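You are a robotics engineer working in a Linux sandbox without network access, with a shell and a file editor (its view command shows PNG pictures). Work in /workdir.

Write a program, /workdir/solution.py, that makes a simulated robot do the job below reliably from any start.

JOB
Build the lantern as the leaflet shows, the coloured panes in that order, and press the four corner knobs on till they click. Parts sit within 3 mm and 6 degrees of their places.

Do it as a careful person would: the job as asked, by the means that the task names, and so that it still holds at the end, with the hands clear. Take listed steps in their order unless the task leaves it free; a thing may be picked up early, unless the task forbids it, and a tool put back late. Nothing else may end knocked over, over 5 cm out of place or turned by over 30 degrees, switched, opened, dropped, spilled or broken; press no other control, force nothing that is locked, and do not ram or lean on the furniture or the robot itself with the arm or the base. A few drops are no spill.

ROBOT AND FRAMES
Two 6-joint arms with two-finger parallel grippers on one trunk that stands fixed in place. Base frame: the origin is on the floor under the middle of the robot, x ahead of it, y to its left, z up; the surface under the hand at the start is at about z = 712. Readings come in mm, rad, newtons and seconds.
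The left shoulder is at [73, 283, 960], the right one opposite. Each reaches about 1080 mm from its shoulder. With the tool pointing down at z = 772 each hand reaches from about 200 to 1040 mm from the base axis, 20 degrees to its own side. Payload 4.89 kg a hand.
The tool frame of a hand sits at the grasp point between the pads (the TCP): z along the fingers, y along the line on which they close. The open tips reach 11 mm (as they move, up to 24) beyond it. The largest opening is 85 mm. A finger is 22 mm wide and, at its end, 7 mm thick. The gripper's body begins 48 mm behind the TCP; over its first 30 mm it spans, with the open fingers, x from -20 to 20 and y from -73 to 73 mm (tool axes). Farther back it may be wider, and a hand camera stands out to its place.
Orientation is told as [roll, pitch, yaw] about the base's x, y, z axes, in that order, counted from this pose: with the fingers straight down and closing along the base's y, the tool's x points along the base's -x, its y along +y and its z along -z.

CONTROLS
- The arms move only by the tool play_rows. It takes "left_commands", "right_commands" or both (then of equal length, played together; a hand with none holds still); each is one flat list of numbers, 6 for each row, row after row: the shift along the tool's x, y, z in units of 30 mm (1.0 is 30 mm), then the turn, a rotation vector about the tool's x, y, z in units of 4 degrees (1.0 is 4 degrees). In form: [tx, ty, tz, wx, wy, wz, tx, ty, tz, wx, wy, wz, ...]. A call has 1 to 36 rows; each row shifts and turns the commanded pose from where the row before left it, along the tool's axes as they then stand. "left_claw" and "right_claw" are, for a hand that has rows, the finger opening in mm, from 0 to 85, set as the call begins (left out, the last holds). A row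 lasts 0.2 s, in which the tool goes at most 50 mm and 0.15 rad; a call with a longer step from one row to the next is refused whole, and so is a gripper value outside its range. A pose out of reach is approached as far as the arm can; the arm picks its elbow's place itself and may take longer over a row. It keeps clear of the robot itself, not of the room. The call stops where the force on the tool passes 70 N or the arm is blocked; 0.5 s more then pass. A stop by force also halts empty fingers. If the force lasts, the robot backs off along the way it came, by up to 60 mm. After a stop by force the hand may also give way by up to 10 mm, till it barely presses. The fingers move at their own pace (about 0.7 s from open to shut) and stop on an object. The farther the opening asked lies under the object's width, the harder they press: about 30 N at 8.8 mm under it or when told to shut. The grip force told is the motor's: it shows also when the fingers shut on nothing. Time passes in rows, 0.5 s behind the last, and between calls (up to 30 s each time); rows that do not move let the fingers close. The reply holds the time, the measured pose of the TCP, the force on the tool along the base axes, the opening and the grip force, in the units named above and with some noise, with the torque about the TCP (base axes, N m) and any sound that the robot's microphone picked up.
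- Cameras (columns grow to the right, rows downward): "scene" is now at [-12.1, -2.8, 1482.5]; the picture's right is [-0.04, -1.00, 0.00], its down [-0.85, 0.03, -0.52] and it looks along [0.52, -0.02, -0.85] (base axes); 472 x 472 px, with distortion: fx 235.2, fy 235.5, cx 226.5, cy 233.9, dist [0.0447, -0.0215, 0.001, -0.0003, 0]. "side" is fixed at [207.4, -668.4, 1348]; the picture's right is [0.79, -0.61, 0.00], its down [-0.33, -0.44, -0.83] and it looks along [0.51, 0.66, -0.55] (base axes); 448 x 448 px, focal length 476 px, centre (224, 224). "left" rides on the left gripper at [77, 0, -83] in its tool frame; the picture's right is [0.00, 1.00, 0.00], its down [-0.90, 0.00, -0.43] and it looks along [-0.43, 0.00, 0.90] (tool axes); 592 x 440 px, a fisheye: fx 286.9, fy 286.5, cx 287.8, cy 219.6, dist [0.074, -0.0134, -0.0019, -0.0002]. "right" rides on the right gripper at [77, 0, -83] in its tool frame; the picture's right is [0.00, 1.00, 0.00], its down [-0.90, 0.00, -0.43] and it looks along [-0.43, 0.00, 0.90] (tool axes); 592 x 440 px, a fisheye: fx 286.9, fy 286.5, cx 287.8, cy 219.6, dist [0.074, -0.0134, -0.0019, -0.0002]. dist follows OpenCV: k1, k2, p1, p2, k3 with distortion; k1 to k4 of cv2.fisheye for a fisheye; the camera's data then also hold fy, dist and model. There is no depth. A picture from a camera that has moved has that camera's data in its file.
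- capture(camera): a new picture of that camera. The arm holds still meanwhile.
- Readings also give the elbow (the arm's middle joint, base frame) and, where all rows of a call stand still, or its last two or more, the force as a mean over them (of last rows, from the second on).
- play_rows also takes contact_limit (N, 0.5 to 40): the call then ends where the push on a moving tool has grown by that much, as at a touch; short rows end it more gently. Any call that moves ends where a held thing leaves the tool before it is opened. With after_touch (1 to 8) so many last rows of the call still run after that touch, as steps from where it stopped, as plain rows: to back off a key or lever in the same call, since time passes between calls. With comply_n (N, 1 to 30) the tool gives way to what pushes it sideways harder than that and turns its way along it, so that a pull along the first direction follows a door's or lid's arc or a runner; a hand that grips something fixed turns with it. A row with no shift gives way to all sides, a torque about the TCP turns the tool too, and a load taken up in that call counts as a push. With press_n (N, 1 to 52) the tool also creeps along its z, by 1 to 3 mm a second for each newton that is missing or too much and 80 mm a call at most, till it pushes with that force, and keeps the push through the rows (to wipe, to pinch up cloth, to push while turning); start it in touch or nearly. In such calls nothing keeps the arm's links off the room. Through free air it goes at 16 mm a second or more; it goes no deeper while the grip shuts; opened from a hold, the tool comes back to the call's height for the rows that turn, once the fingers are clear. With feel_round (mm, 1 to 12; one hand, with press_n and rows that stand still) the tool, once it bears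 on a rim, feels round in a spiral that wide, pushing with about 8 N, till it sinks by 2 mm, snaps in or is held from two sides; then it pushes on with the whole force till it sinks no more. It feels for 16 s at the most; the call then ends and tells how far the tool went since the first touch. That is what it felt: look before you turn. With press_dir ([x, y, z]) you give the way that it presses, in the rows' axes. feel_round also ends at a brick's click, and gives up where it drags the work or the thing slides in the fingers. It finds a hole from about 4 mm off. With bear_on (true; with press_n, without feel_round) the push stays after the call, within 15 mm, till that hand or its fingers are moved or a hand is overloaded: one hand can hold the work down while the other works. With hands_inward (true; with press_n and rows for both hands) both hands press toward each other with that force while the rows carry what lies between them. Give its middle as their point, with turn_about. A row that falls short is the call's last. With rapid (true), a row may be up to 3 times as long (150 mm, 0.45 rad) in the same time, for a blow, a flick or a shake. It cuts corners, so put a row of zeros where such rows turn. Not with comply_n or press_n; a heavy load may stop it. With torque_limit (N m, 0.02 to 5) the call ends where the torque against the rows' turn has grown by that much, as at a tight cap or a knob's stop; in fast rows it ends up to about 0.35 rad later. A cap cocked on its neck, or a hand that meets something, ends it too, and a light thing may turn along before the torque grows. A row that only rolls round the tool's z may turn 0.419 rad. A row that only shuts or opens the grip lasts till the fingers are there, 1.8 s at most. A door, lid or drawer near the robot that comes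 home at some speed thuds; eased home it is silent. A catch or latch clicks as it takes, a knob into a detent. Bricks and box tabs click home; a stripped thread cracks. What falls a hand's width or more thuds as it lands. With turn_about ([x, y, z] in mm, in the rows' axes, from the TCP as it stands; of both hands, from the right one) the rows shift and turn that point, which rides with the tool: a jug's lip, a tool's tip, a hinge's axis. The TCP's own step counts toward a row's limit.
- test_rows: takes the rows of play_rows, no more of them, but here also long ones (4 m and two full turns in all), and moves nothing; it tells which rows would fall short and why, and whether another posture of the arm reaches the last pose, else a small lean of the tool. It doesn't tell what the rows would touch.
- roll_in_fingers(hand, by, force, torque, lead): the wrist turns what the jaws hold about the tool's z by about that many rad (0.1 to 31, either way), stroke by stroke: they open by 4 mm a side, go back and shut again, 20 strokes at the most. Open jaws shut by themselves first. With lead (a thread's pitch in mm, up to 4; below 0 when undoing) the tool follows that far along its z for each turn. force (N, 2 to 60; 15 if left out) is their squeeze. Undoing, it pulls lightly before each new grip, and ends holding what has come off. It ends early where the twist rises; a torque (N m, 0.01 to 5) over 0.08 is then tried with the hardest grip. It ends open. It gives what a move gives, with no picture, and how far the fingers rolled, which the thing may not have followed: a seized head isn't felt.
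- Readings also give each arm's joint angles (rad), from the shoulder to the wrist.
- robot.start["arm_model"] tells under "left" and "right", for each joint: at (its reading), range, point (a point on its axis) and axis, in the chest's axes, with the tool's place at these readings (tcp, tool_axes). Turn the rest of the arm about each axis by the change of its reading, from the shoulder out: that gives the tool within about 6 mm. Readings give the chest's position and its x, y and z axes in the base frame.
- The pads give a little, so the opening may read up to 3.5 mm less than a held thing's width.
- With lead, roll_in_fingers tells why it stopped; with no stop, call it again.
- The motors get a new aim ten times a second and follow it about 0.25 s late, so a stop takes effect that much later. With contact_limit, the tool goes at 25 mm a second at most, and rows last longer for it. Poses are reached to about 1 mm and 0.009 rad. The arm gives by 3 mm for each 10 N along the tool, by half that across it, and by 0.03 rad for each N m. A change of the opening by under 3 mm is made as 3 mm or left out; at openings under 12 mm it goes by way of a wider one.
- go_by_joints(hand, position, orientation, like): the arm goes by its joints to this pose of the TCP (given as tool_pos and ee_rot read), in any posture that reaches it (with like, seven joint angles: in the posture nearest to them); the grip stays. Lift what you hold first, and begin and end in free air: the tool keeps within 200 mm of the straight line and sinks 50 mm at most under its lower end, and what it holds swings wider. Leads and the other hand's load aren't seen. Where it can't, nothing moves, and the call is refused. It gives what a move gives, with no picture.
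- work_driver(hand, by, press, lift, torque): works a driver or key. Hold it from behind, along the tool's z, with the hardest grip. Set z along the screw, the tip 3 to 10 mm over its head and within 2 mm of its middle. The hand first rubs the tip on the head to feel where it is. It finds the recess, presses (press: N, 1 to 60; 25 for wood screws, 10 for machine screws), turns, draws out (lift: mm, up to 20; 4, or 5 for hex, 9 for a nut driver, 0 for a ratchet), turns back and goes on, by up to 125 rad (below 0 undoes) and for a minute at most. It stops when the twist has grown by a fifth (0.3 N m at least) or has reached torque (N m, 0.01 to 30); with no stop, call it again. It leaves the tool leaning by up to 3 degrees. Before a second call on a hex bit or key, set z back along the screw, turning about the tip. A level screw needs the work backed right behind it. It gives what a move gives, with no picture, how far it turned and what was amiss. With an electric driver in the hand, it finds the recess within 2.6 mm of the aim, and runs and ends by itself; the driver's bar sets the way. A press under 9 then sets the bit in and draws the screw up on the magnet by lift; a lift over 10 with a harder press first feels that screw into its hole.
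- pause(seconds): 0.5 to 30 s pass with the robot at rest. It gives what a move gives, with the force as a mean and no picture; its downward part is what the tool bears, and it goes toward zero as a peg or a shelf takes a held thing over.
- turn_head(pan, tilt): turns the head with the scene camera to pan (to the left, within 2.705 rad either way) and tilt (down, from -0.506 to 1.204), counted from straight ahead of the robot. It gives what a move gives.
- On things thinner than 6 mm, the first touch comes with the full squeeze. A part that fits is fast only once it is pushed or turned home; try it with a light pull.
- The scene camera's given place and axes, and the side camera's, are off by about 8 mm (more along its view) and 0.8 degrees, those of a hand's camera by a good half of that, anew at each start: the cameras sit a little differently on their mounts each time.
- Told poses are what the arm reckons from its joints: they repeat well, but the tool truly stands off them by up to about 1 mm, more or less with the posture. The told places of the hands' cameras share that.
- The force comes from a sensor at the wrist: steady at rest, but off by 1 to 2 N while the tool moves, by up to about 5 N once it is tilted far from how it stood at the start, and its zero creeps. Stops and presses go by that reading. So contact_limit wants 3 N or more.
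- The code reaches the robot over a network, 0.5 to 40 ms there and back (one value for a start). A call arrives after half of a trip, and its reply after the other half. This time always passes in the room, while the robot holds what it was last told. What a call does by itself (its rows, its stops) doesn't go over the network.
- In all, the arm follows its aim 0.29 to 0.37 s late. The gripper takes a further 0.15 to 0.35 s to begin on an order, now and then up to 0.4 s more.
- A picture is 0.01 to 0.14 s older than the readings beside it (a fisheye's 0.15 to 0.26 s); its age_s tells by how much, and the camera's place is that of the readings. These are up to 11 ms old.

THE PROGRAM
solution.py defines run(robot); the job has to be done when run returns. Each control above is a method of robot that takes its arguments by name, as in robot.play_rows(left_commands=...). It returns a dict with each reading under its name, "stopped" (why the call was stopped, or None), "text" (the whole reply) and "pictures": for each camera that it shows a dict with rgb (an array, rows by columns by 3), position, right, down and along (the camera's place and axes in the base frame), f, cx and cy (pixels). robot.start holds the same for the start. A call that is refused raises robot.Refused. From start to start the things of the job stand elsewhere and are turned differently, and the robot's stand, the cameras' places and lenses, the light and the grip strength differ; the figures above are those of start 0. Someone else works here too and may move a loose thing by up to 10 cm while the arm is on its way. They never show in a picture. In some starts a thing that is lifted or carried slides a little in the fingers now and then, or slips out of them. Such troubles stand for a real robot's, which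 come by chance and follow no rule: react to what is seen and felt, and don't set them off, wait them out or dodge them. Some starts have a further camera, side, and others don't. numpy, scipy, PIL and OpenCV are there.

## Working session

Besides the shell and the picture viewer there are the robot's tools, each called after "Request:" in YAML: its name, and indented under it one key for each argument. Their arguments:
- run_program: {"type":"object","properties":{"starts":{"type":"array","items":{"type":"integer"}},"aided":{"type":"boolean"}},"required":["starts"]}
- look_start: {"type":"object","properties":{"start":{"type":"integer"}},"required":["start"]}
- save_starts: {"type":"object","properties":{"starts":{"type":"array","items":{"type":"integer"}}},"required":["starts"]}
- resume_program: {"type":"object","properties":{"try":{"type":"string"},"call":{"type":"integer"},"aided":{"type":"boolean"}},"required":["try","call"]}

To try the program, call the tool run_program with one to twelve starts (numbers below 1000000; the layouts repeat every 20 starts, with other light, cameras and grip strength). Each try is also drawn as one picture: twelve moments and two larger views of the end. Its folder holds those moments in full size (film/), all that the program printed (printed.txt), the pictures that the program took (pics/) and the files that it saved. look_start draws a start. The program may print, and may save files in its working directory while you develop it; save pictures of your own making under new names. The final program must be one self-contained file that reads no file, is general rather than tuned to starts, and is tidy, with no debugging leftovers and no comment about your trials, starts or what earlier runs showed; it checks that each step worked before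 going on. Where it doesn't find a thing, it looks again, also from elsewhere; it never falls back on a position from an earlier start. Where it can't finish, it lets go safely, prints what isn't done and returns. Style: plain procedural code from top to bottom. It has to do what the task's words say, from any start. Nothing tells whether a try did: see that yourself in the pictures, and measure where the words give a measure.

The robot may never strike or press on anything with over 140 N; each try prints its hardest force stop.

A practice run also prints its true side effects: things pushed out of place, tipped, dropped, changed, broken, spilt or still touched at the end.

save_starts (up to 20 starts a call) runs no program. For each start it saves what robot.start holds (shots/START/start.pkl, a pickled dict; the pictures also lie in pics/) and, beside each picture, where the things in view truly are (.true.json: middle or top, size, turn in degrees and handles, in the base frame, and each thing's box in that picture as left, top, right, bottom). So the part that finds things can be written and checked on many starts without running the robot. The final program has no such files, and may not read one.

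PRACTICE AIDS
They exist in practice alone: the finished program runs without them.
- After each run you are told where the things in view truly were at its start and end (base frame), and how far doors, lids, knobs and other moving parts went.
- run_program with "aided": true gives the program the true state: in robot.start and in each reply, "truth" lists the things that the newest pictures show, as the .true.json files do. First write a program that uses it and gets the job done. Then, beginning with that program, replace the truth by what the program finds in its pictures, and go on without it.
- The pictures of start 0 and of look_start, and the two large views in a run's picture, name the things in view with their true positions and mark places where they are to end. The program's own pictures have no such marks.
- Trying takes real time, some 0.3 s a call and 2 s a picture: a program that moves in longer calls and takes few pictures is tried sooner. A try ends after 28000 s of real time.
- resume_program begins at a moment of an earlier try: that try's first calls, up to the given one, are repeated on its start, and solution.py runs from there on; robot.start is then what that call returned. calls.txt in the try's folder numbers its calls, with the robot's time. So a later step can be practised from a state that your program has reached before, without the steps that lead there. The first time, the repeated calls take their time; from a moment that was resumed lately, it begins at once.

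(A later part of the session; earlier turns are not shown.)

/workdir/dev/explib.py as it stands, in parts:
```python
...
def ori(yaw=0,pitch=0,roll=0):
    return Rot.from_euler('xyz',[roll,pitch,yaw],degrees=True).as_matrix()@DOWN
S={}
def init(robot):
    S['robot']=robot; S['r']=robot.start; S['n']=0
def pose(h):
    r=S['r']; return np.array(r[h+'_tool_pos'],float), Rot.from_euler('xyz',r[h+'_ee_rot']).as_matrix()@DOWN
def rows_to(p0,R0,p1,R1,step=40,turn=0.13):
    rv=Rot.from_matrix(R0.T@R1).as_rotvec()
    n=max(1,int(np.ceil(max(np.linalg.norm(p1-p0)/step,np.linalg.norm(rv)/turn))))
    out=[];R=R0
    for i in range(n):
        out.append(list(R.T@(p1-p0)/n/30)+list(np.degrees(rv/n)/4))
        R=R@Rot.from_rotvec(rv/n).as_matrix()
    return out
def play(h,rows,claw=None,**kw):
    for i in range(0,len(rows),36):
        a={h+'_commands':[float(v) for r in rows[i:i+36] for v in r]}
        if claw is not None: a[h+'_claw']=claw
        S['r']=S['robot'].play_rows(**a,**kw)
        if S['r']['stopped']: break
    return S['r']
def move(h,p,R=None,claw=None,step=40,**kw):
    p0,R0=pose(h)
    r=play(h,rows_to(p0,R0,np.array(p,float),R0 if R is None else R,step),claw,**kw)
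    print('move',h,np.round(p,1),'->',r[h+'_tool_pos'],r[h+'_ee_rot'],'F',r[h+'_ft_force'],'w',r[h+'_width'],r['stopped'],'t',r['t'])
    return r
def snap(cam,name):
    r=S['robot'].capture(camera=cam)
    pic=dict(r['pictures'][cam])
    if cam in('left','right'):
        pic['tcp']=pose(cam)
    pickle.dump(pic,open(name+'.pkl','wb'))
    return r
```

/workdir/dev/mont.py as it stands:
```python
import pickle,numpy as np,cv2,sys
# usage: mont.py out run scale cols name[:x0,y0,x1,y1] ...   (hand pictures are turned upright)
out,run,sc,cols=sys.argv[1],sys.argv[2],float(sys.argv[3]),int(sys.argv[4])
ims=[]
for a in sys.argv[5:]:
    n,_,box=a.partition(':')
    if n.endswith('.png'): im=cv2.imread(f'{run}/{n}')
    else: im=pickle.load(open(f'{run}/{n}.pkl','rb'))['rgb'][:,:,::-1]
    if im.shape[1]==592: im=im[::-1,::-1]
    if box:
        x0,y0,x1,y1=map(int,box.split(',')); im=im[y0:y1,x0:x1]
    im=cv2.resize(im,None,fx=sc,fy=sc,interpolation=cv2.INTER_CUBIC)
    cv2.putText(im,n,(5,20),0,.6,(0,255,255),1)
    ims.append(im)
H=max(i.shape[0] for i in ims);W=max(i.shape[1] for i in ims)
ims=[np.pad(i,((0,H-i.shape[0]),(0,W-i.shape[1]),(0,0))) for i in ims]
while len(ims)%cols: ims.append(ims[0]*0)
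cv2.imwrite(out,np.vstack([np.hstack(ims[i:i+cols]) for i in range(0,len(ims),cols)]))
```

```bash
cd /workdir; head -58 runs/004_start0/printed.txt | cut -c1-100; python3 dev/mont.py view/c.png runs/004_start0 1.2 2 g0 g1 g2 g3
```

```text
move right [720 -50 850] -> [720.4, -49.5, 849.7] [-0.002, 0.002, 0.0] F [0.3, -0.8, -0.1] w 85.2 No
zero [720.2, -49.8, 849.4] [0.0, 0.0, 0.0] [0.6, -0.5, -0.1] 2.8
zero [720.2, -49.8, 849.5] [0.0, 0.0, 0.0] [0.4, -0.7, 0.2] 3.7
zero [720.2, -49.8, 849.4] [0.0, 0.0, 0.0] [0.9, -0.4, 0.1] 4.6
zero [720.2, -49.8, 849.5] [0.0, 0.0, 0.0] [0.5, -0.5, 0.2] 5.5
pause [720.2, -49.8, 849.4] [0.0, 0.0, 0.0] [0.7, -0.7, 0.2] 6.5
pause [720.2, -49.8, 849.4] [0.0, 0.0, 0.0] [0.9, -0.7, 0.1] 7.5
y+0.2 [720.2, -49.8, 849.4] [0.0, 0.0, 0.0] [0.7, -0.7, 0.1] 8.4
y+0.2 [720.3, -48.8, 849.3] [0.0, 0.0, 0.0] [0.6, -0.4, 0.3] 9.3
y+0.2 [720.3, -48.8, 849.3] [0.0, 0.0, 0.0] [0.8, -0.9, 0.5] 10.2
y+0.2 [720.2, -48.8, 849.3] [0.0, 0.0, 0.0] [0.9, -0.6, 0.3] 11.1
y+0.2 [720.3, -48.8, 849.3] [0.0, 0.0, 0.0] [0.7, -0.9, 0.3] 12.0
y+0.2 [720.3, -48.8, 849.3] [0.0, 0.0, 0.0] [0.7, -1.1, 0.4] 12.9
y+0.2 [720.2, -47.9, 849.4] [0.0, 0.0, 0.0] [0.2, -0.9, 0.1] 13.8
y+0.2 [720.2, -48.0, 849.4] [0.0, 0.0, 0.0] [0.6, -0.9, 0.2] 14.7
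y-0.2 [720.2, -48.0, 849.4] [0.0, 0.0, 0.0] [0.5, -0.5, 0.3] 15.6
y-0.2 [720.2, -48.0, 849.4] [0.0, 0.0, 0.0] [0.7, -0.8, -0.1] 16.5
y-0.2 [720.0, -48.9, 849.5] [0.0, 0.0, 0.0] [0.5, 0.1, -0.2] 17.4
y-0.2 [720.1, -48.9, 849.7] [0.0, 0.0, 0.0] [0.4, -0.1, 0.2] 18.3
y-0.2 [720.1, -48.9, 849.6] [0.0, 0.0, 0.0] [0.5, -0.3, -0.1] 19.2
y-0.2 [720.1, -48.9, 849.6] [0.0, 0.0, 0.0] [0.3, -0.2, 0.3] 20.1
y-0.2 [720.1, -48.9, 849.6] [0.0, 0.0, 0.0] [0.2, -0.4, 0.1] 21.0
y-0.2 [720.1, -49.9, 849.3] [0.0, 0.0, 0.0] [0.6, -0.2, 0.0] 21.9
x+0.5 [720.2, -49.9, 849.5] [0.0, 0.0, 0.0] [0.7, -0.2, -0.2] 22.8
x+0.5 [721.0, -49.9, 849.6] [0.0, 0.0, 0.0] [0.0, 0.0, 0.0] 23.6
x+0.5 [720.9, -49.8, 849.8] [0.0, 0.0, 0.0] [0.2, -0.2, 0.1] 24.5
x+0.5 [722.0, -49.9, 850.0] [0.0, 0.0, 0.0] [-0.3, -0.1, -0.1] 25.4
x+0.5 [722.0, -49.9, 850.0] [0.0, 0.0, 0.0] [0.0, 0.0, 0.2] 26.3
x+0.5 [722.9, -49.9, 849.8] [0.0, 0.0, 0.0] [-0.3, 0.4, -0.3] 27.2
pitch+0.1deg [722.9, -49.9, 849.8] [0.0, 0.0, 0.0] [-0.2, 0.3, -0.1] 28.1
pitch+0.1deg [722.9, -49.9, 849.8] [0.0, 0.0, 0.0] [-0.3, 0.5, 0.1] 29.0
pitch+0.1deg [722.9, -49.9, 849.8] [0.0, 0.0, 0.0] [-0.2, 0.3, -0.1] 29.9
pitch+0.1deg [722.9, -50.0, 849.8] [0.002, 0.009, 0.0] [0.0, 0.3, -0.1] 30.8
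pitch+0.1deg [723.0, -49.9, 849.8] [0.002, 0.009, 0.0] [-0.1, 0.4, -0.1] 31.7
pitch+0.1deg [723.0, -49.9, 849.8] [0.002, 0.009, 0.0] [-0.2, 0.2, -0.2] 32.6
z-5 [723.2, -49.8, 844.6] [0.002, 0.009, 0.0] [0.1, -0.1, 0.3] 33.5
z-5 [723.3, -49.9, 839.6] [0.0, 0.009, 0.0] [0.3, -0.2, -0.1] 34.4
z-5 [723.2, -49.9, 834.7] [0.0, 0.009, 0.0] [0.4, 0.3, 0.1] 35.3
z-5 [723.3, -49.9, 830.2] [0.002, 0.009, 0.0] [0.7, -0.1, 0.2] 36.2
z-5 [722.1, -49.7, 824.7] [0.0, 0.009, 0.0] [0.3, 0.1, 0.0] 37.1
z-5 [722.6, -49.9, 819.9] [0.0, 0.009, 0.0] [0.6, -0.3, 0.4] 38.0
z+5 [722.8, -49.7, 825.2] [0.002, 0.009, 0.0] [0.5, 0.3, -0.4] 38.9
z+5 [722.7, -49.7, 830.0] [0.002, 0.009, 0.0] [0.5, 0.0, -0.5] 39.8
z+5 [722.6, -49.8, 835.2] [0.0, 0.009, 0.0] [0.6, -0.3, -0.6] 40.6
z+5 [722.7, -49.8, 839.9] [0.002, 0.009, 0.0] [0.6, -0.1, -0.1] 41.5
z+5 [722.7, -49.7, 845.2] [0.002, 0.009, 0.0] [0.4, -0.2, -0.7] 42.4
z+5 [722.7, -49.9, 849.7] [0.002, 0.009, 0.0] [0.3, -0.4, -1.0] 43.3
move right [700 -40 850] -> [700.2, -40.0, 849.9] [0.0, -0.002, 0.0] F [0.6, 0.3, -0.1] w 85.2 None 
move right [700 -40 850] -> [700.1, -39.9, 850.0] [0.0, 0.0, 0.0] F [0.7, -0.7, -0.1] w 85.2 None t 
move right [700 -40 850] -> [700.1, -39.9, 850.0] [0.0, 0.0, 0.0] F [0.6, -0.3, -0.5] w 85.2 None t 
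move right [700 -40 850] -> [700.1, -39.9, 850.0] [0.0, 0.0, 0.0] F [0.8, -0.6, 0.0] w 85.2 None t 4
move right [700 -40 850] -> [700.1, -39.9, 850.0] [0.0, 0.0, 0.0] F [0.9, -0.4, 0.3] w 85.2 None t 4
move right [720. -50. 800.] -> [720.0, -50.4, 800.1] [-0.001, 0.004, 0.0] F [0.1, 0.0, 0.1] w 85.2 N
{'position': array([643.5, -50.8, 882.9]), 'along': array([ 4.267e-01,  5.000e-04, -9.044e-01]), 'ag
move right [720. -50. 860.] -> [719.5, -50.0, 859.6] [0.0, 0.0, 0.0] F [0.3, 0.4, -0.2] w 85.2 None 
{'position': array([643.3, -50.4, 942.2]), 'along': array([ 0.4297,  0.001 , -0.9029]), 'age_s': 0.1
move right [745. -50. 800.] -> [744.7, -49.9, 800.7] [0.002, 0.345, 0.003] F [0.5, 0.2, -0.8] w 85.2
{'position': array([701.1, -50.6, 904.1]), 'along': array([ 0.0983,  0.0032, -0.9951]), 'age_s': 0.1
```

View /workdir/view/c.png

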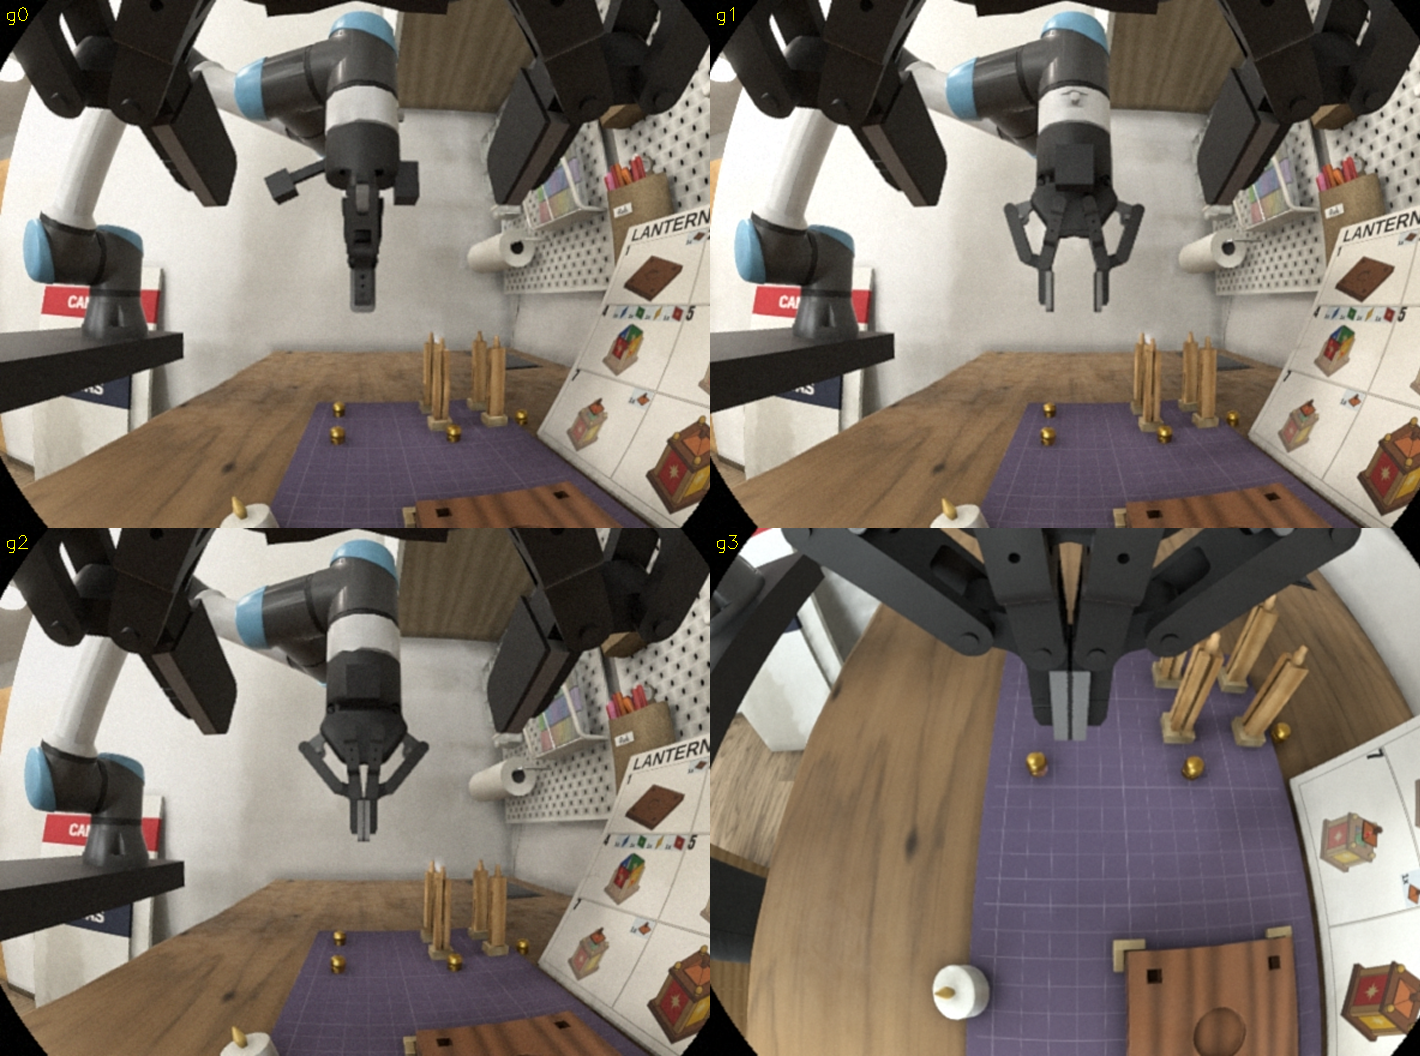

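```bash
cd /workdir
cat > dev/vis.py <<'E'
import numpy as np, cv2, pickle
from scipy.spatial.transform import Rotation as Rot
from scipy.optimize import least_squares
from scipy.ndimage import map_coordinates
def load(f): return pickle.load(open(f,'rb'))
def campose(pic,corr=None):
    R=np.array([pic['right'],pic['down'],pic['along']]).T
    u,_,vt=np.linalg.svd(R);R=u@vt
    p=np.array(pic['position'],float)
    if corr is not None:
        p=p+R@corr[:3]; R=R@Rot.from_rotvec(corr[3:]).as_matrix()
    return p,R
def project(pic,P,corr=None):
    p,R=campose(pic,corr)
    Q=(np.asarray(P,float)-p)@R
    r=np.hypot(Q[...,0],Q[...,1])+1e-9;th=np.arctan2(r,Q[...,2]);k=pic['dist'];t2=th*th
    s=th*(1+t2*(k[0]+t2*(k[1]+t2*(k[2]+t2*k[3]))))/r
    return np.stack([pic['cx']+pic['f']*s*Q[...,0],pic['cy']+pic['fy']*s*Q[...,1]],-1)
def rays(pic,uv,corr=None):
    p,R=campose(pic,corr);uv=np.asarray(uv,float)
    x=(uv[...,0]-pic['cx'])/pic['f'];y=(uv[...,1]-pic['cy'])/pic['fy'];d=np.hypot(x,y)+1e-12;th=d.copy();k=pic['dist']
    for _ in range(10):
        t2=th*th;th=d/(1+t2*(k[0]+t2*(k[1]+t2*(k[2]+t2*k[3]))))
    return p,np.stack([np.sin(th)*x/d,np.sin(th)*y/d,np.cos(th)],-1)@R.T
def rectify(pic,o,ex,ey,w,h,res,corr=None):
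    """image with columns along ex, rows along ey, centred on o"""
    a=(np.arange(int(w/res))+.5)*res-w/2;b=(np.arange(int(h/res))+.5)*res-h/2
    P=np.array(o,float)+a[None,:,None]*np.array(ex,float)+b[:,None,None]*np.array(ey,float)
    uv=project(pic,P,corr).astype(np.float32)
    return cv2.remap(pic['rgb'],uv[...,0],uv[...,1],cv2.INTER_CUBIC)
def top(pic,o,w,res,corr=None): return rectify(pic,o,[0,-1,0],[-1,0,0],w,w,res,corr)
def grid(ims,cols):
    ims=list(ims)
    while len(ims)%cols: ims.append(ims[0]*0)
    return np.vstack([np.hstack(ims[i:i+cols]) for i in range(0,len(ims),cols)])
def save(f,im): cv2.imwrite(f,np.ascontiguousarray(im[:,:,::-1]))
E
cat > dev/t1.py <<'E'
from vis import *
ims=[top(load(f'../runs/004_start0/c{h}{i}.pkl'),[705,-50,734],160,0.33) for h,i in [('right',0),('right',2),('right',4),('left',0),('left',5),('left',8)]]
save('../view/a.png',grid(ims,3))
E
cd dev; python3 t1.py
```

```text
(no output)
```

View /workdir/view/a.png

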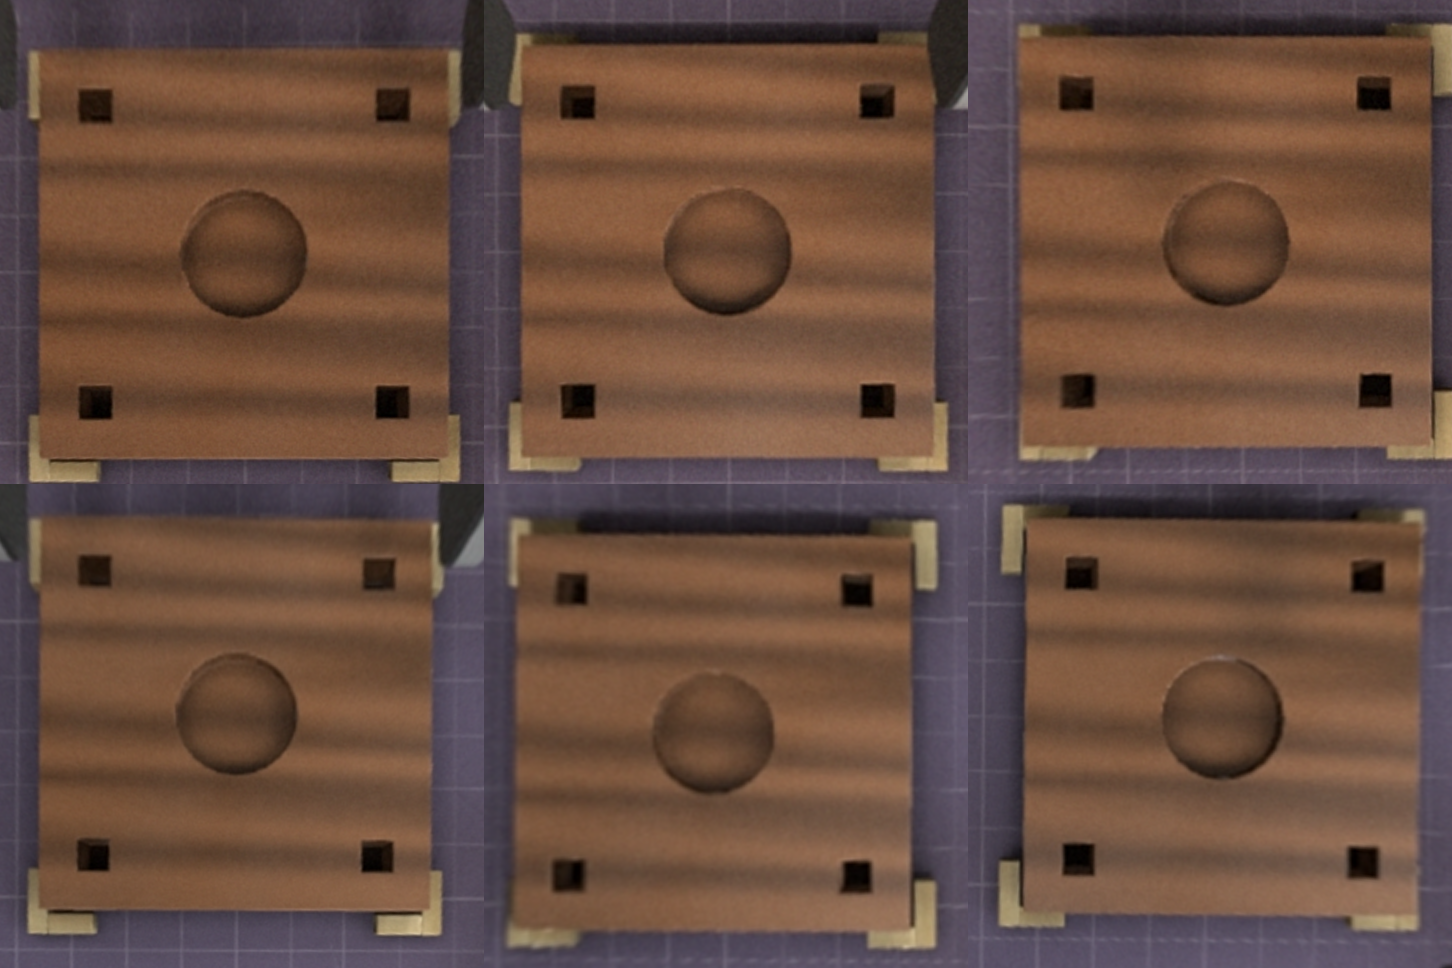

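```bash
cd /workdir/dev; cat > t2.py <<'E'
from vis import *
np.set_printoptions(precision=2,suppress=True,linewidth=150)
def square(pic,c,corr,reach):
    res=0.2;w=2*reach+18
    g=np.log(top(pic,c,w,res,corr)[:,:,0].astype(np.float32)+8)
    n=int(10.6/res);m=int(15/res)
    sc=cv2.blur(g,(m,m))*m*m-cv2.blur(g,(n,n))*n*n
    sc=sc/(m*m-n*n)-cv2.blur(g,(n,n))
    k=int(9/res);s=sc[k:-k,k:-k];i,j=np.unravel_index(s.argmax(),s.shape);i+=k;j+=k
    g=top(pic,c,w,res,corr)[:,:,0].astype(np.float32)
    e=[]
    for prof,mid in((g[i-18:i+19].mean(0),j),(g[:,j-18:j+19].mean(1),i)):
        d=np.gradient(cv2.GaussianBlur(prof[None],(0,0),1.5)[0])
        o=[]
        for sg in(-1,1):
            a=mid+sg*n//2;seg=sg*d[a-6:a+7];q=np.clip(seg.argmax(),1,11)
            o.append(a-6+q+0.5*(seg[q-1]-seg[q+1])/(seg[q-1]-2*seg[q]+seg[q+1]))
        e.append(o)
    e=(np.array(e)+.5)*res-w/2
    return np.array([c[0]-e[1].mean(),c[1]-e[0].mean(),c[2]]),e[:,1]-e[:,0],s.max()
C=np.array([[1,1,0],[1,-1,0],[-1,-1,0],[-1,1,0.]])
for h in('right','left'):
    pics=[load(f'../runs/004_start0/c{h}{i}.pkl') for i in range(11)]
    corr=np.zeros(6);x=np.r_[corr,705,-50,734,0,47.5]
    def holes(x): return x[6:9]+C@Rot.from_rotvec([0,0,x[9]]).as_matrix().T*x[10]
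    for it in range(2):
        obs=[];sz=[]
        for i,p in enumerate(pics):
            for k,c in enumerate(holes(x)):
                q,s,sc=square(p,c,x[:6],8 if it==0 else 2)
                if sc>0.3: obs.append((i,k,project(p,q,x[:6])));sz.append(s)
        def res(x):
            H=holes(x);return np.concatenate([project(pics[i],H[k],x[:6])-uv for i,k,uv in obs])
        r=least_squares(res,x,loss='soft_l1',f_scale=.3,x_scale='jac');x=r.x
    print(h,len(obs),'corr',x[:3],np.degrees(x[3:6]),'base',x[6:9],np.degrees(x[9]),x[10],'rms',r.fun.std(),'size',np.mean(sz,0),np.std(sz,0))
    cov=np.linalg.inv(r.jac.T@r.jac)*r.fun.var();print(' sd',np.sqrt(np.diag(cov)))
    for i in range(11): print('  ',i,np.array([f for o,f in zip(obs,r.fun.reshape(-1,2)) if o[0]==i]).ravel())
    np.save(f'corr0_{h}.npy',x[:6])
E
python3 t2.py
```

```text
right 44 corr [-0.93  2.46  8.29] [-0.07  0.09  0.7 ] base [705.41 -50.86 732.8 ] -0.5751530816134048 47.50934229720848 rms 0.4195026280788261 size [10.51 10.55] [0.24 0.21]
 sd [0.52 0.43 0.84 0.   0.   0.01 0.09 0.08 0.37 0.01 0.23]
   0 [ 0.37  0.54  0.31  0.69 -0.15  0.03  0.63  0.26]
   1 [ 0.07 -0.2   0.38 -0.24  0.29  0.27 -0.04  0.58]
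   2 [-0.03  0.1  -0.06 -0.04 -0.06 -0.18 -0.02 -0.07]
   3 [ 0.87 -0.61  1.14 -0.5   1.5   0.04  0.87  0.19]
   4 [ 0.02 -0.18  0.05 -0.27 -0.18  0.48 -0.35  0.01]
   5 [-0.13 -0.04 -0.47  0.   -0.69  0.18 -0.33 -0.45]
   6 [ 0.17 -0.27  0.42 -0.16 -0.22 -0.07 -0.32 -0.69]
   7 [-0.14  0.05 -0.18  0.45 -0.59  0.66 -0.65  0.01]
   8 [-0.43 -1.09  0.01 -0.15  0.2   0.18 -0.54 -0.22]
   9 [ 0.4   0.29  0.17  0.17  0.69  0.35  0.48 -0.05]
   10 [-0.44  0.42 -0.41 -0.17 -0.11 -0.29  0.03 -0.  ]
left 44 corr [-0.97 -3.17 -4.05] [-0.   -0.29 -0.45] base [705.27 -49.9  735.06] -0.025513972300829583 47.480673709287416 rms 0.39664040284060514 size [10.37 10.48] [0.3  0.22]
 sd [0.61 0.49 1.05 0.   0.   0.01 0.08 0.08 0.51 0.01 0.24]
   0 [ 0.04  0.72 -0.22  0.8  -0.4  -0.33  0.33 -0.24]
   1 [-0.33 -0.32  0.01 -0.32  0.22  0.01 -0.68  0.21]
   2 [ 0.71  0.84 -0.46  0.92 -0.31  0.01  0.31  0.24]
   3 [-0.34 -0.48 -0.24 -0.45  0.1  -0.16 -0.71 -0.1 ]
   4 [ 0.04  0.04  0.54 -0.39  0.06  0.66 -0.36  0.16]
   5 [ 0.15  0.1   0.19 -0.08 -0.01  0.76 -0.07 -0.25]
   6 [ 0.29 -0.85  0.47 -0.09 -0.02 -0.12 -0.5  -0.62]
   7 [-0.14 -0.34  0.13 -0.11  0.17  0.03 -0.04 -0.1 ]
   8 [-1.06 -0.82 -0.16 -0.21  0.04  0.25 -0.74  0.11]
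   9 [ 0.22 -0.06  0.21  0.23  0.26  0.23  0.21 -0.06]
   10 [-0.03  0.03  0.3   0.55  0.45  0.36  0.02  0.69]
```

```bash
cd /workdir
python3 - <<'E'
s=open('dev/explib.py').read()
a=s.index('def move(');b=s.index('def snap(')
s=s[:a]+'''def move(h,p,R=None,claw=None,step=40,still=0,quiet=False,**kw):
    p0,R0=S.get(h) or pose(h)
    R=R0 if R is None else R
    r=play(h,rows_to(p0,R0,np.array(p,float),R,step)+[[0]*6]*still,claw,**kw)
    S[h]=(np.array(p,float),R)
    if r['stopped'] or 'press_n' in kw or 'comply_n' in kw: S[h]=pose(h)
    if not quiet: print('move',h,np.round(p,1),'->',r[h+'_tool_pos'],r[h+'_ee_rot'],'F',r[h+'_ft_force'],r[h+'_ft_torque'],'w',r[h+'_width'],r[h+'_finger_force'],r['stopped'],'t',r['t'],{k:v for k,v in r.items() if k not in S['robot'].start and 'joints allow' not in k} or '')
    return r
def grip(h,w,n=3):
    return move(h,(S.get(h) or pose(h))[0],claw=w,still=n)
def where(name):
    return [(t['centre'],t['yaw'],t['tilt']) for t in S['r'].get('truth',[]) if name in t['name']]
'''+s[b:]
s=s.replace("    return r\n","    return r\n").replace("    pickle.dump(pic","    pic['truth']=r.get('truth')\n    pickle.dump(pic")
open('dev/explib.py','w').write(s)
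E
cat > dev/exp4.py <<'E'
def run(robot):
    init(robot)
    h='left'
    move('right',[660,-170,800],ori(90,-45),quiet=True)
    move(h,[700,210,900],ori(0,0),claw=40,still=2); snap(h,'a0')
    move(h,[700,210,810],still=1); snap(h,'a1')
    r=grip(h,0); print(r['text']); snap(h,'a2')
    move(h,[700,210,860],step=15,still=1); snap(h,'a3')
    move(h,[700,210,940]); 
    move(h,[753,-2,940]); 
    move(h,[753,-2,832],still=2); snap(h,'a4'); snap('right','a5')
    for dx,dy in [(0,0),(-1,0),(1,0),(-2,0),(2,0),(-3,0),(0,-1),(0,1),(0,-2),(0,2),(0,-3)]:
        move(h,[753+dx,-2+dy,830],still=1,quiet=True)
        print(dx,dy)
        r=move(h,[753+dx,-2+dy,812],step=2,contact_limit=6)
        if dx==dy==0: print(r['text']); snap(h,'a6'); snap('right','a7')
        move(h,[753+dx,-2+dy,830],step=5,still=1)
    snap(h,'a8')
E
cat dev/explib.py dev/exp4.py > solution.py
```

```text
(no output)
```

Request:
run_program:
  starts: [0]
  aided: true

```text
start 0: the program ran to its end; ended at 63 s after 50 calls; force stops 0; side effects: lantern post3 is still touched; lantern pane yellow is still touched; picture: runs/005_start0/film.png
truly, at the start (base frame, mm): grooved lantern post middle [775.0, 280.0, 778.0], turned -90.0 degrees; grooved lantern post middle [775.0, 210.0, 778.0], turned -90.0 degrees; grooved lantern post middle [700.0, 280.0, 778.0], turned 0.0 degrees; grooved lantern post middle [700.0, 210.0, 778.0], turned 0.0 degrees; red resin pane middle [779.0, -355.0, 763.0], turned -90.0 degrees; yellow resin pane middle [709.0, -220.0, 763.0], turned -90.0 degrees; green resin pane middle [779.0, -220.0, 763.0], turned -90.0 degrees; blue resin pane middle [709.0, -355.0, 763.0], turned -90.0 degrees; battery tea light middle [519.0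, -17.0, 735.0], turned -168.0 degrees; lantern top frame middle [590.0, -220.0, 730.0], turned -90.0 degrees; copper lantern roof middle [627.0, -359.0, 744.0], turned -115.0 degrees; corner knob middle [707.0, 165.0, 728.0], turned 160.0 degrees; corner knob middle [570.0, 167.0, 728.0], turned -77.0 degrees; corner knob middle [817.0, 213.0, 722.0], turned -170.0 degrees; corner knob middle [565.0, 264.0, 728.0], turned -115.0 degrees; lantern base middle [705.0, -50.0, 726.0], turned -90.0 degrees
truly, at the end (base frame, mm): grooved lantern post middle [775.0, 280.0, 778.0], turned -90.0 degrees; grooved lantern post middle [775.0, 210.0, 778.0], turned -90.0 degrees; grooved lantern post middle [700.0, 280.0, 778.0], turned 0.0 degrees; grooved lantern post middle [753.0, -5.0, 799.0], turned 0.0 degrees; red resin pane middle [779.0, -355.0, 763.0], turned -90.0 degrees; yellow resin pane middle [713.0, -220.0, 763.0], turned -90.0 degrees; green resin pane middle [779.0, -220.0, 763.0], turned -90.0 degrees; blue resin pane middle [709.0, -355.0, 763.0], turned -90.0 degrees; battery tea light middle [519.0, -17.0, 735.0], turned -168.0 degrees; lantern top frame middle [591.0, -220.0, 730.0], turned -90.0 degrees; copper lantern roof middle [628.0, -359.0, 744.0], turned -115.0 degrees; corner knob middle [707.0, 165.0, 728.0], turned 160.0 degrees; corner knob middle [570.0, 167.0, 728.0], turned -76.0 degrees; corner knob middle [817.0, 213.0, 722.0], turned -170.0 degrees; corner knob middle [565.0, 264.0, 728.0], turned -115.0 degrees; lantern base middle [706.0, -50.0, 726.0], turned -90.0 degrees
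tool got"}
move left [753  -3 830] -> [752.8, -2.8, 830.3] [0.002, 0.0, 0.0] F [0.0, 0.3, 0.0] [-0.05, -0.01, 0.02] w 18.0 30.1 None t 46.4 
0 1
move left [753  -1 812] -> [752.6, -1.1, 823.8] [0.002, 0.0, 0.0] F [-0.4, 0.5, 1.2] [-0.07, 0.0, 0.02] w 18.0 29.8 stopped in row 7 (left hand): the force on the tool changed by as much as was asked; the commanded pose now lies on the row's line, as far along as the tool got t 49.3 {'stopped in row 7 (left hand)': "the force on the tool changed by as much as was asked; the commanded pose now lies on the row's line, as far along as the tool got"}
move left [753  -1 830] -> [753.8, -0.4, 830.1] [0.002, 0.0, 0.0] F [-0.5, -0.1, 0.0] [0.02, -0.07, 0.01] w 18.0 29.8 None t 50.6 
0 -2
move left [753  -4 812] -> [754.0, -3.6, 824.9] [0.002, -0.002, 0.0] F [-0.5, 0.9, 0.6] [-0.11, -0.08, 0.03] w 18.0 29.7 stopped in row 6 (left hand): the force on the tool changed by as much as was asked; the commanded pose now lies on the row's line, as far along as the tool got t 53.5 {'stopped in row 6 (left hand)': "the force on the tool changed by as much as was asked; the commanded pose now lies on the row's line, as far along as the tool got"}
move left [753  -4 830] -> [752.4, -3.7, 830.1] [0.002, 0.0, 0.0] F [-0.7, 0.4, -0.2] [-0.05, -0.09, 0.02] w 18.0 30.2 None t 54.8 
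0 2
move left [753   0 812] -> [752.7, 0.4, 824.9] [0.002, -0.002, 0.0] F [0.1, 0.3, 0.6] [-0.06, -0.04, 0.01] w 18.0 29.3 stopped in row 6 (left hand): the force on the tool changed by as much as was asked; the commanded pose now lies on the row's line, as far along as the tool got t 57.6 {'stopped in row 6 (left hand)': "the force on the tool changed by as much as was asked; the commanded pose now lies on the row's line, as far along as the tool got"}
move left [753   0 830] -> [752.4, -0.7, 829.2] [0.002, 0.0, 0.0] F [-0.6, 0.5, 0.4] [-0.07, -0.09, 0.01] w 18.0 29.9 None t 58.9 
0 -3
move left [753  -5 812] -> [753.2, -5.3, 824.6] [0.002, -0.002, 0.0] F [-0.3, 0.6, 0.5] [-0.1, -0.09, 0.02] w 18.0 29.8 stopped in row 6 (left hand): the force on the tool changed by as much as was asked; the commanded pose now lies on the row's line, as far along as the tool got t 61.9 {'stopped in row 6 (left hand)': "the force on the tool changed by as much as was asked; the commanded pose now lies on the row's line, as far along as the tool got"}
move left [753  -5 830] -> [752.7, -4.5, 829.8] [0.002, 0.0, 0.0] F [-0.6, 0.3, -0.1] [-0.05, -0.09, 0.0] w 18.0 29.3 None t 63.1
```

```bash
cd /workdir; sed -i "s/if k not in S\['robot'\].start and 'joints allow' not in k/if k not in S['robot'].start and 'joints allow' not in k and 'stopped' not in k/; s/r\['stopped'\],'t'/str(r['stopped'])[:60],'t'/" dev/explib.py; grep -v '^right\|^chest\|^head\|^left_[ejf]' runs/005_start0/printed.txt | cut -c1-150 | head -60; python3 dev/mont.py view/c.png runs/005_start0 1 3 a0 a1 a2 a3 a4 a5 a6 a7 a8
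```

```text
move left [700 210 900] -> [699.9, 209.8, 900.0] [0.002, 0.004, 0.0] F [-0.3, 1.4, 0.6] [-0.2, -0.03, 0.04] w 39.9 0.1 None t 5.9 {'left_mean force': 
move left [700 210 810] -> [700.2, 210.0, 809.9] [0.002, 0.0, 0.0] F [-0.2, 0.0, 0.9] [0.0, -0.02, 0.02] w 39.9 0.1 None t 7.5 
move left [700. 210. 810.] -> [700.0, 210.0, 810.1] [0.002, -0.002, 0.0] F [-0.2, 0.2, 1.0] [-0.04, -0.03, 0.03] w 18.0 30.0 None t 9.4 {'left_mean fo
t: 9.4
left_tool_pos: [700.0, 210.0, 810.1]
left_mean force: [-0.14, 0.18, 0.77]
left_width: 18.0
left joints allow a turn about the tool's z of: [3.142, -2.793]
move left [700 210 860] -> [700.3, 210.1, 860.3] [0.002, 0.0, 0.0] F [-0.1, 0.1, -0.3] [-0.02, 0.0, 0.02] w 18.0 29.6 None t 11.1 
move left [700 210 940] -> [699.9, 209.9, 940.3] [0.002, -0.002, 0.0] F [0.1, 0.3, -0.4] [-0.02, 0.02, 0.02] w 18.0 30.3 None t 12.2 
move left [753  -2 940] -> [752.8, -1.2, 940.1] [0.002, 0.0, 0.0] F [0.1, 0.4, -0.2] [-0.05, 0.02, 0.01] w 18.0 29.9 None t 14.2 
move left [753  -2 832] -> [752.9, -1.2, 832.3] [0.002, 0.0, 0.0] F [-0.4, 0.3, 0.1] [-0.02, -0.06, 0.03] w 18.0 30.1 None t 15.9 {'left_mean force': 
0 0
move left [753  -2 812] -> [753.3, -1.4, 824.8] [0.002, -0.002, 0.0] F [-0.3, 0.5, 1.3] [-0.05, -0.08, 0.02] w 18.0 30.1 stopped in row 6 (left hand):
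t: 18.9
left_tool_pos: [753.3, -1.4, 824.8]
left_width: 18.0
left joints allow a turn about the tool's z of: [3.316, -2.618]
stopped in row 6 (left hand): the force on the tool changed by as much as was asked; the commanded pose now lies on the row's line, as far along as th
move left [753  -2 830] -> [752.6, -2.5, 829.7] [0.002, 0.0, 0.0] F [-0.4, -0.2, 0.0] [0.02, -0.07, 0.01] w 18.0 29.3 None t 20.2 
-1 0
move left [752  -2 812] -> [751.8, -2.3, 813.9] [0.002, 0.0, 0.0] F [-0.2, 0.1, 5.2] [-0.05, 0.02, 0.03] w 18.0 29.9 None t 23.8 
move left [752  -2 830] -> [751.8, -2.4, 829.5] [0.002, 0.0, 0.0] F [0.1, 0.7, -0.1] [-0.09, 0.01, 0.01] w 18.0 30.0 None t 25.5 
1 0
move left [754  -2 812] -> [753.9, -2.7, 824.9] [0.002, -0.002, 0.0] F [-0.2, 0.6, 1.6] [-0.06, -0.01, 0.01] w 18.0 30.2 stopped in row 6 (left hand):
move left [754  -2 830] -> [754.1, -1.6, 829.6] [0.002, 0.0, 0.0] F [0.0, 0.0, 0.1] [0.01, 0.01, 0.01] w 18.0 30.1 None t 29.6 
-2 0
move left [751  -2 812] -> [750.9, -1.7, 822.6] [0.002, 0.0, 0.0] F [-0.6, 0.0, 0.3] [0.03, -0.08, 0.0] w 18.0 29.9 stopped in row 7 (left hand): the 
move left [751  -2 830] -> [751.1, -1.7, 830.5] [0.002, 0.0, 0.0] F [-0.4, 0.5, 0.1] [-0.06, -0.05, 0.0] w 18.0 29.9 None t 33.9 
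2 0
move left [755  -2 812] -> [755.3, -1.9, 824.5] [0.002, -0.002, 0.0] F [-0.4, -0.1, 1.2] [0.03, -0.1, 0.02] w 18.0 29.9 stopped in row 6 (left hand): 
move left [755  -2 830] -> [755.1, -1.2, 830.5] [0.002, 0.0, 0.0] F [-1.3, 0.0, -0.1] [0.0, -0.19, 0.0] w 18.0 30.3 None t 38.1 
-3 0
move left [750  -2 812] -> [750.2, -2.2, 824.8] [0.002, 0.0, 0.0] F [-0.9, 0.8, 1.3] [-0.09, -0.06, 0.03] w 18.0 30.0 stopped in row 6 (left hand): th
move left [750  -2 830] -> [750.0, -1.1, 830.2] [0.002, 0.0, 0.0] F [-0.3, 0.3, -0.5] [-0.04, -0.04, 0.02] w 18.0 29.8 None t 42.2 
0 -1
move left [753  -3 812] -> [753.1, -2.8, 824.6] [0.002, -0.002, 0.0] F [-0.1, -0.2, 1.2] [0.04, -0.04, 0.02] w 18.0 29.8 stopped in row 6 (left hand):
move left [753  -3 830] -> [752.8, -2.8, 830.3] [0.002, 0.0, 0.0] F [0.0, 0.3, 0.0] [-0.05, -0.01, 0.02] w 18.0 30.1 None t 46.4 
0 1
move left [753  -1 812] -> [752.6, -1.1, 823.8] [0.002, 0.0, 0.0] F [-0.4, 0.5, 1.2] [-0.07, 0.0, 0.02] w 18.0 29.8 stopped in row 7 (left hand): the 
move left [753  -1 830] -> [753.8, -0.4, 830.1] [0.002, 0.0, 0.0] F [-0.5, -0.1, 0.0] [0.02, -0.07, 0.01] w 18.0 29.8 None t 50.6 
0 -2
move left [753  -4 812] -> [754.0, -3.6, 824.9] [0.002, -0.002, 0.0] F [-0.5, 0.9, 0.6] [-0.11, -0.08, 0.03] w 18.0 29.7 stopped in row 6 (left hand):
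move left [753  -4 830] -> [752.4, -3.7, 830.1] [0.002, 0.0, 0.0] F [-0.7, 0.4, -0.2] [-0.05, -0.09, 0.02] w 18.0 30.2 None t 54.8 
0 2
move left [753   0 812] -> [752.7, 0.4, 824.9] [0.002, -0.002, 0.0] F [0.1, 0.3, 0.6] [-0.06, -0.04, 0.01] w 18.0 29.3 stopped in row 6 (left hand): t
move left [753   0 830] -> [752.4, -0.7, 829.2] [0.002, 0.0, 0.0] F [-0.6, 0.5, 0.4] [-0.07, -0.09, 0.01] w 18.0 29.9 None t 58.9 
0 -3
move left [753  -5 812] -> [753.2, -5.3, 824.6] [0.002, -0.002, 0.0] F [-0.3, 0.6, 0.5] [-0.1, -0.09, 0.02] w 18.0 29.8 stopped in row 6 (left hand): 
move left [753  -5 830] -> [752.7, -4.5, 829.8] [0.002, 0.0, 0.0] F [-0.6, 0.3, -0.1] [-0.05, -0.09, 0.0] w 18.0 29.3 None t 63.1 
```

View /workdir/view/c.png

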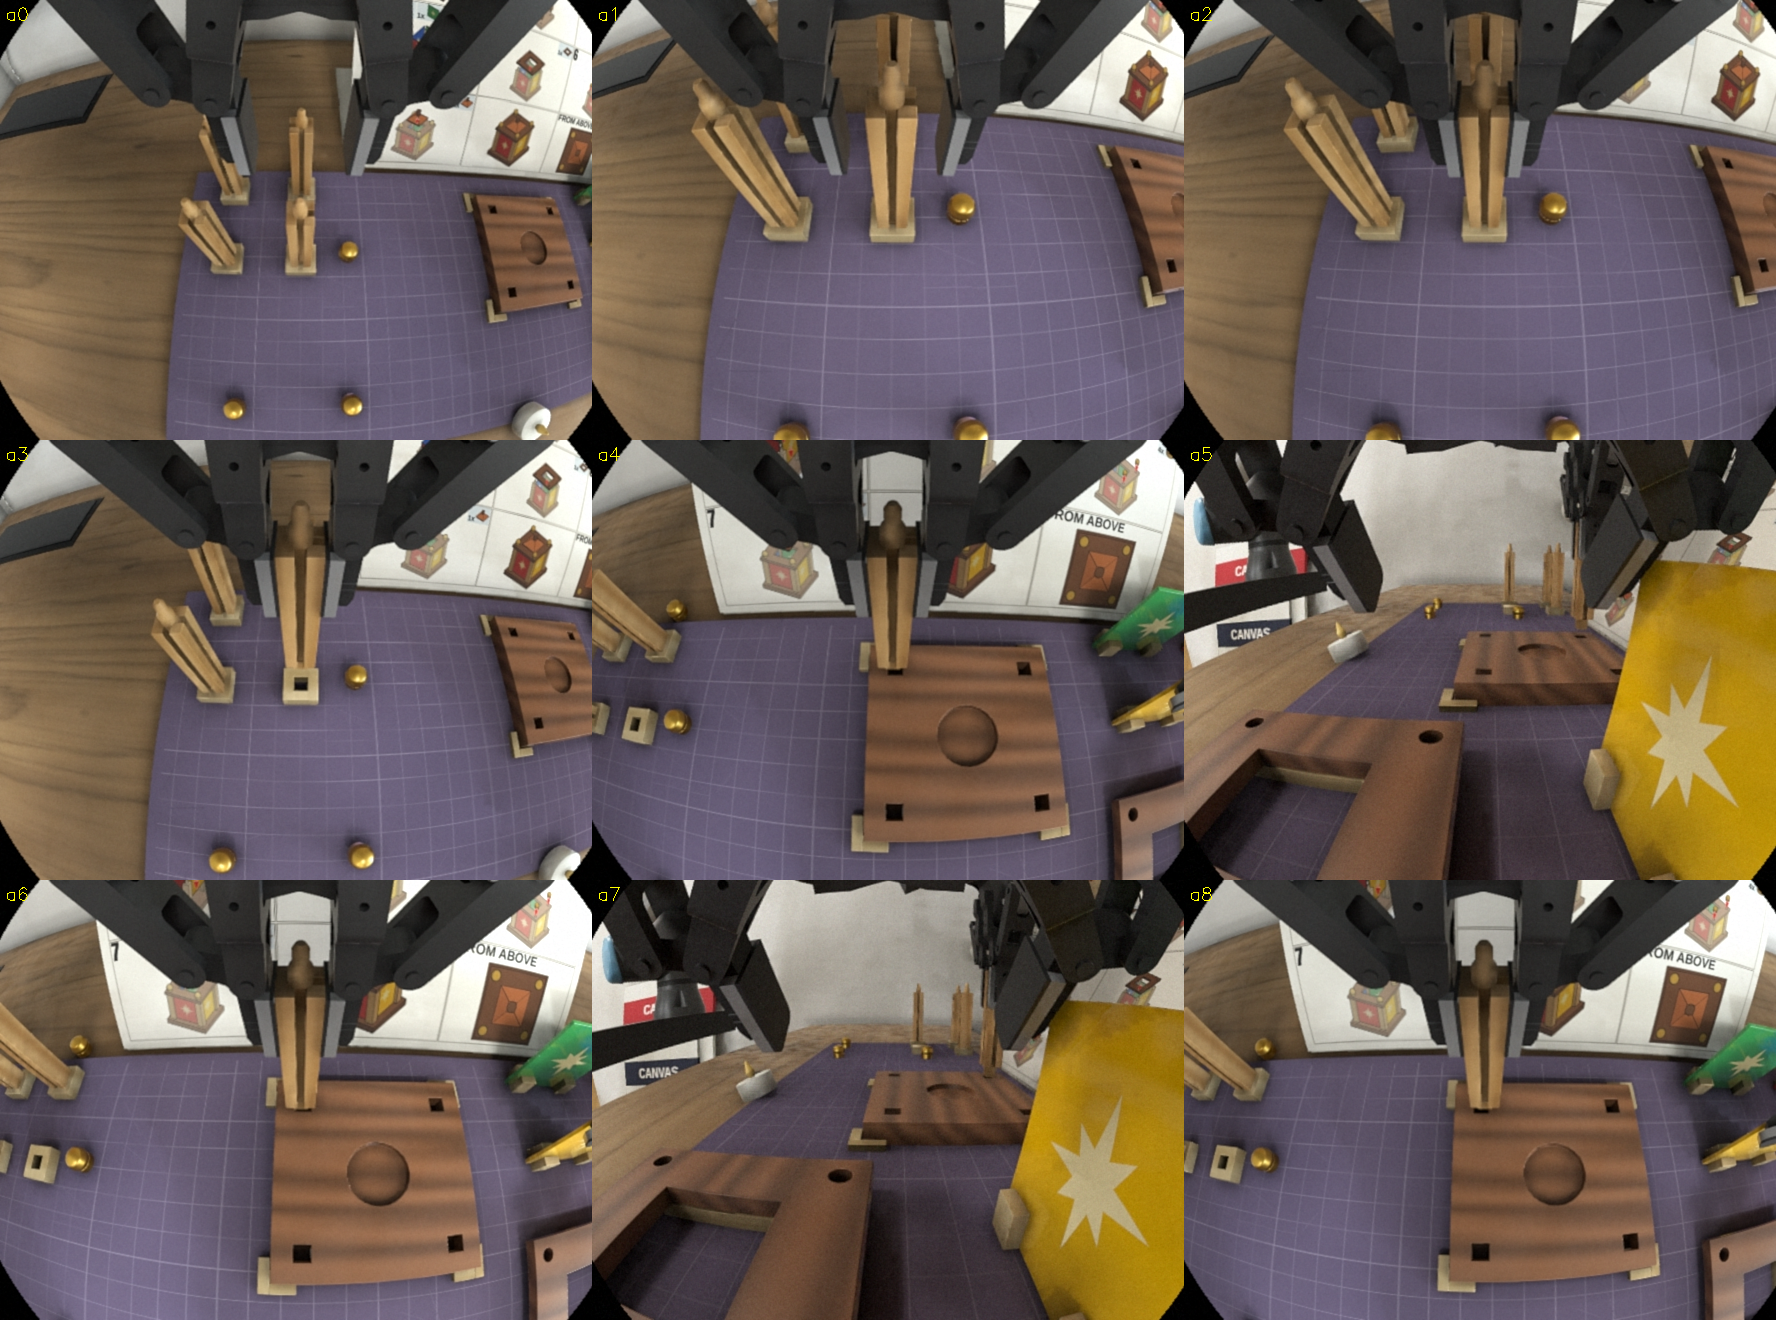

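```bash
cd /workdir
cat > dev/exp5.py <<'E'
def run(robot):
    init(robot)
    h='left'
    move(h,[700,210,900],ori(0,0),claw=40,quiet=True)
    move(h,[700,210,810],still=1,quiet=True)
    grip(h,0)
    move(h,[700,210,860],step=15,quiet=True)
    move(h,[700,210,960],quiet=True)
    move(h,[600,60,1000],quiet=True)
    move('right',[600,-100,950],ori(90,-65),quiet=True)
    move('right',[600,30,955],ori(90,-65),still=2,quiet=True); snap('right','a0')
    move(h,[600,90,1030],quiet=True,still=2); snap('right','a1')
    move(h,[600,90,1060],quiet=True,still=2); snap('right','a2')
    move('right',[600,-150,955],quiet=True)
    move('right',[600,-350,1000],ori(0,0),quiet=True)
    move(h,[752,-2,940],quiet=True)
    def goto(x,y):
        S[h]=(np.array([x0,y0,pose(h)[0][2]]),ori(0,0))
        move(h,[x0,y0,830],step=5,quiet=True)
        move(h,[x,y,830],still=1,quiet=True)
    move(h,[752,-2,830],quiet=True)
    x0,y0=752,-2
    for x,y in [(752,-2),(753,-2),(754,-2),(755,-2),(751,-2),(750,-2),(752,-1),(752,0),(752,-3),(752,-4),(752,-5),(754,-4)]:
        goto(x,y);x0,y0=x,y
        move(h,[x,y,813],step=2,contact_limit=16)
    snap(h,'a3')
    for x,y in [(754,-2),(752,0),(750,-5)]:
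        goto(x,y)
        move(h,[x,y,826],quiet=True)
        r=move(h,[x,y,826],still=3,press_n=12,feel_round=4); print(r['text'].split('\n')[-1]); print(where('post'))
        x0,y0=pose(h)[0][:2]
    snap(h,'a4')
E
cat dev/explib.py dev/exp5.py > solution.py
```

```text
(no output)
```

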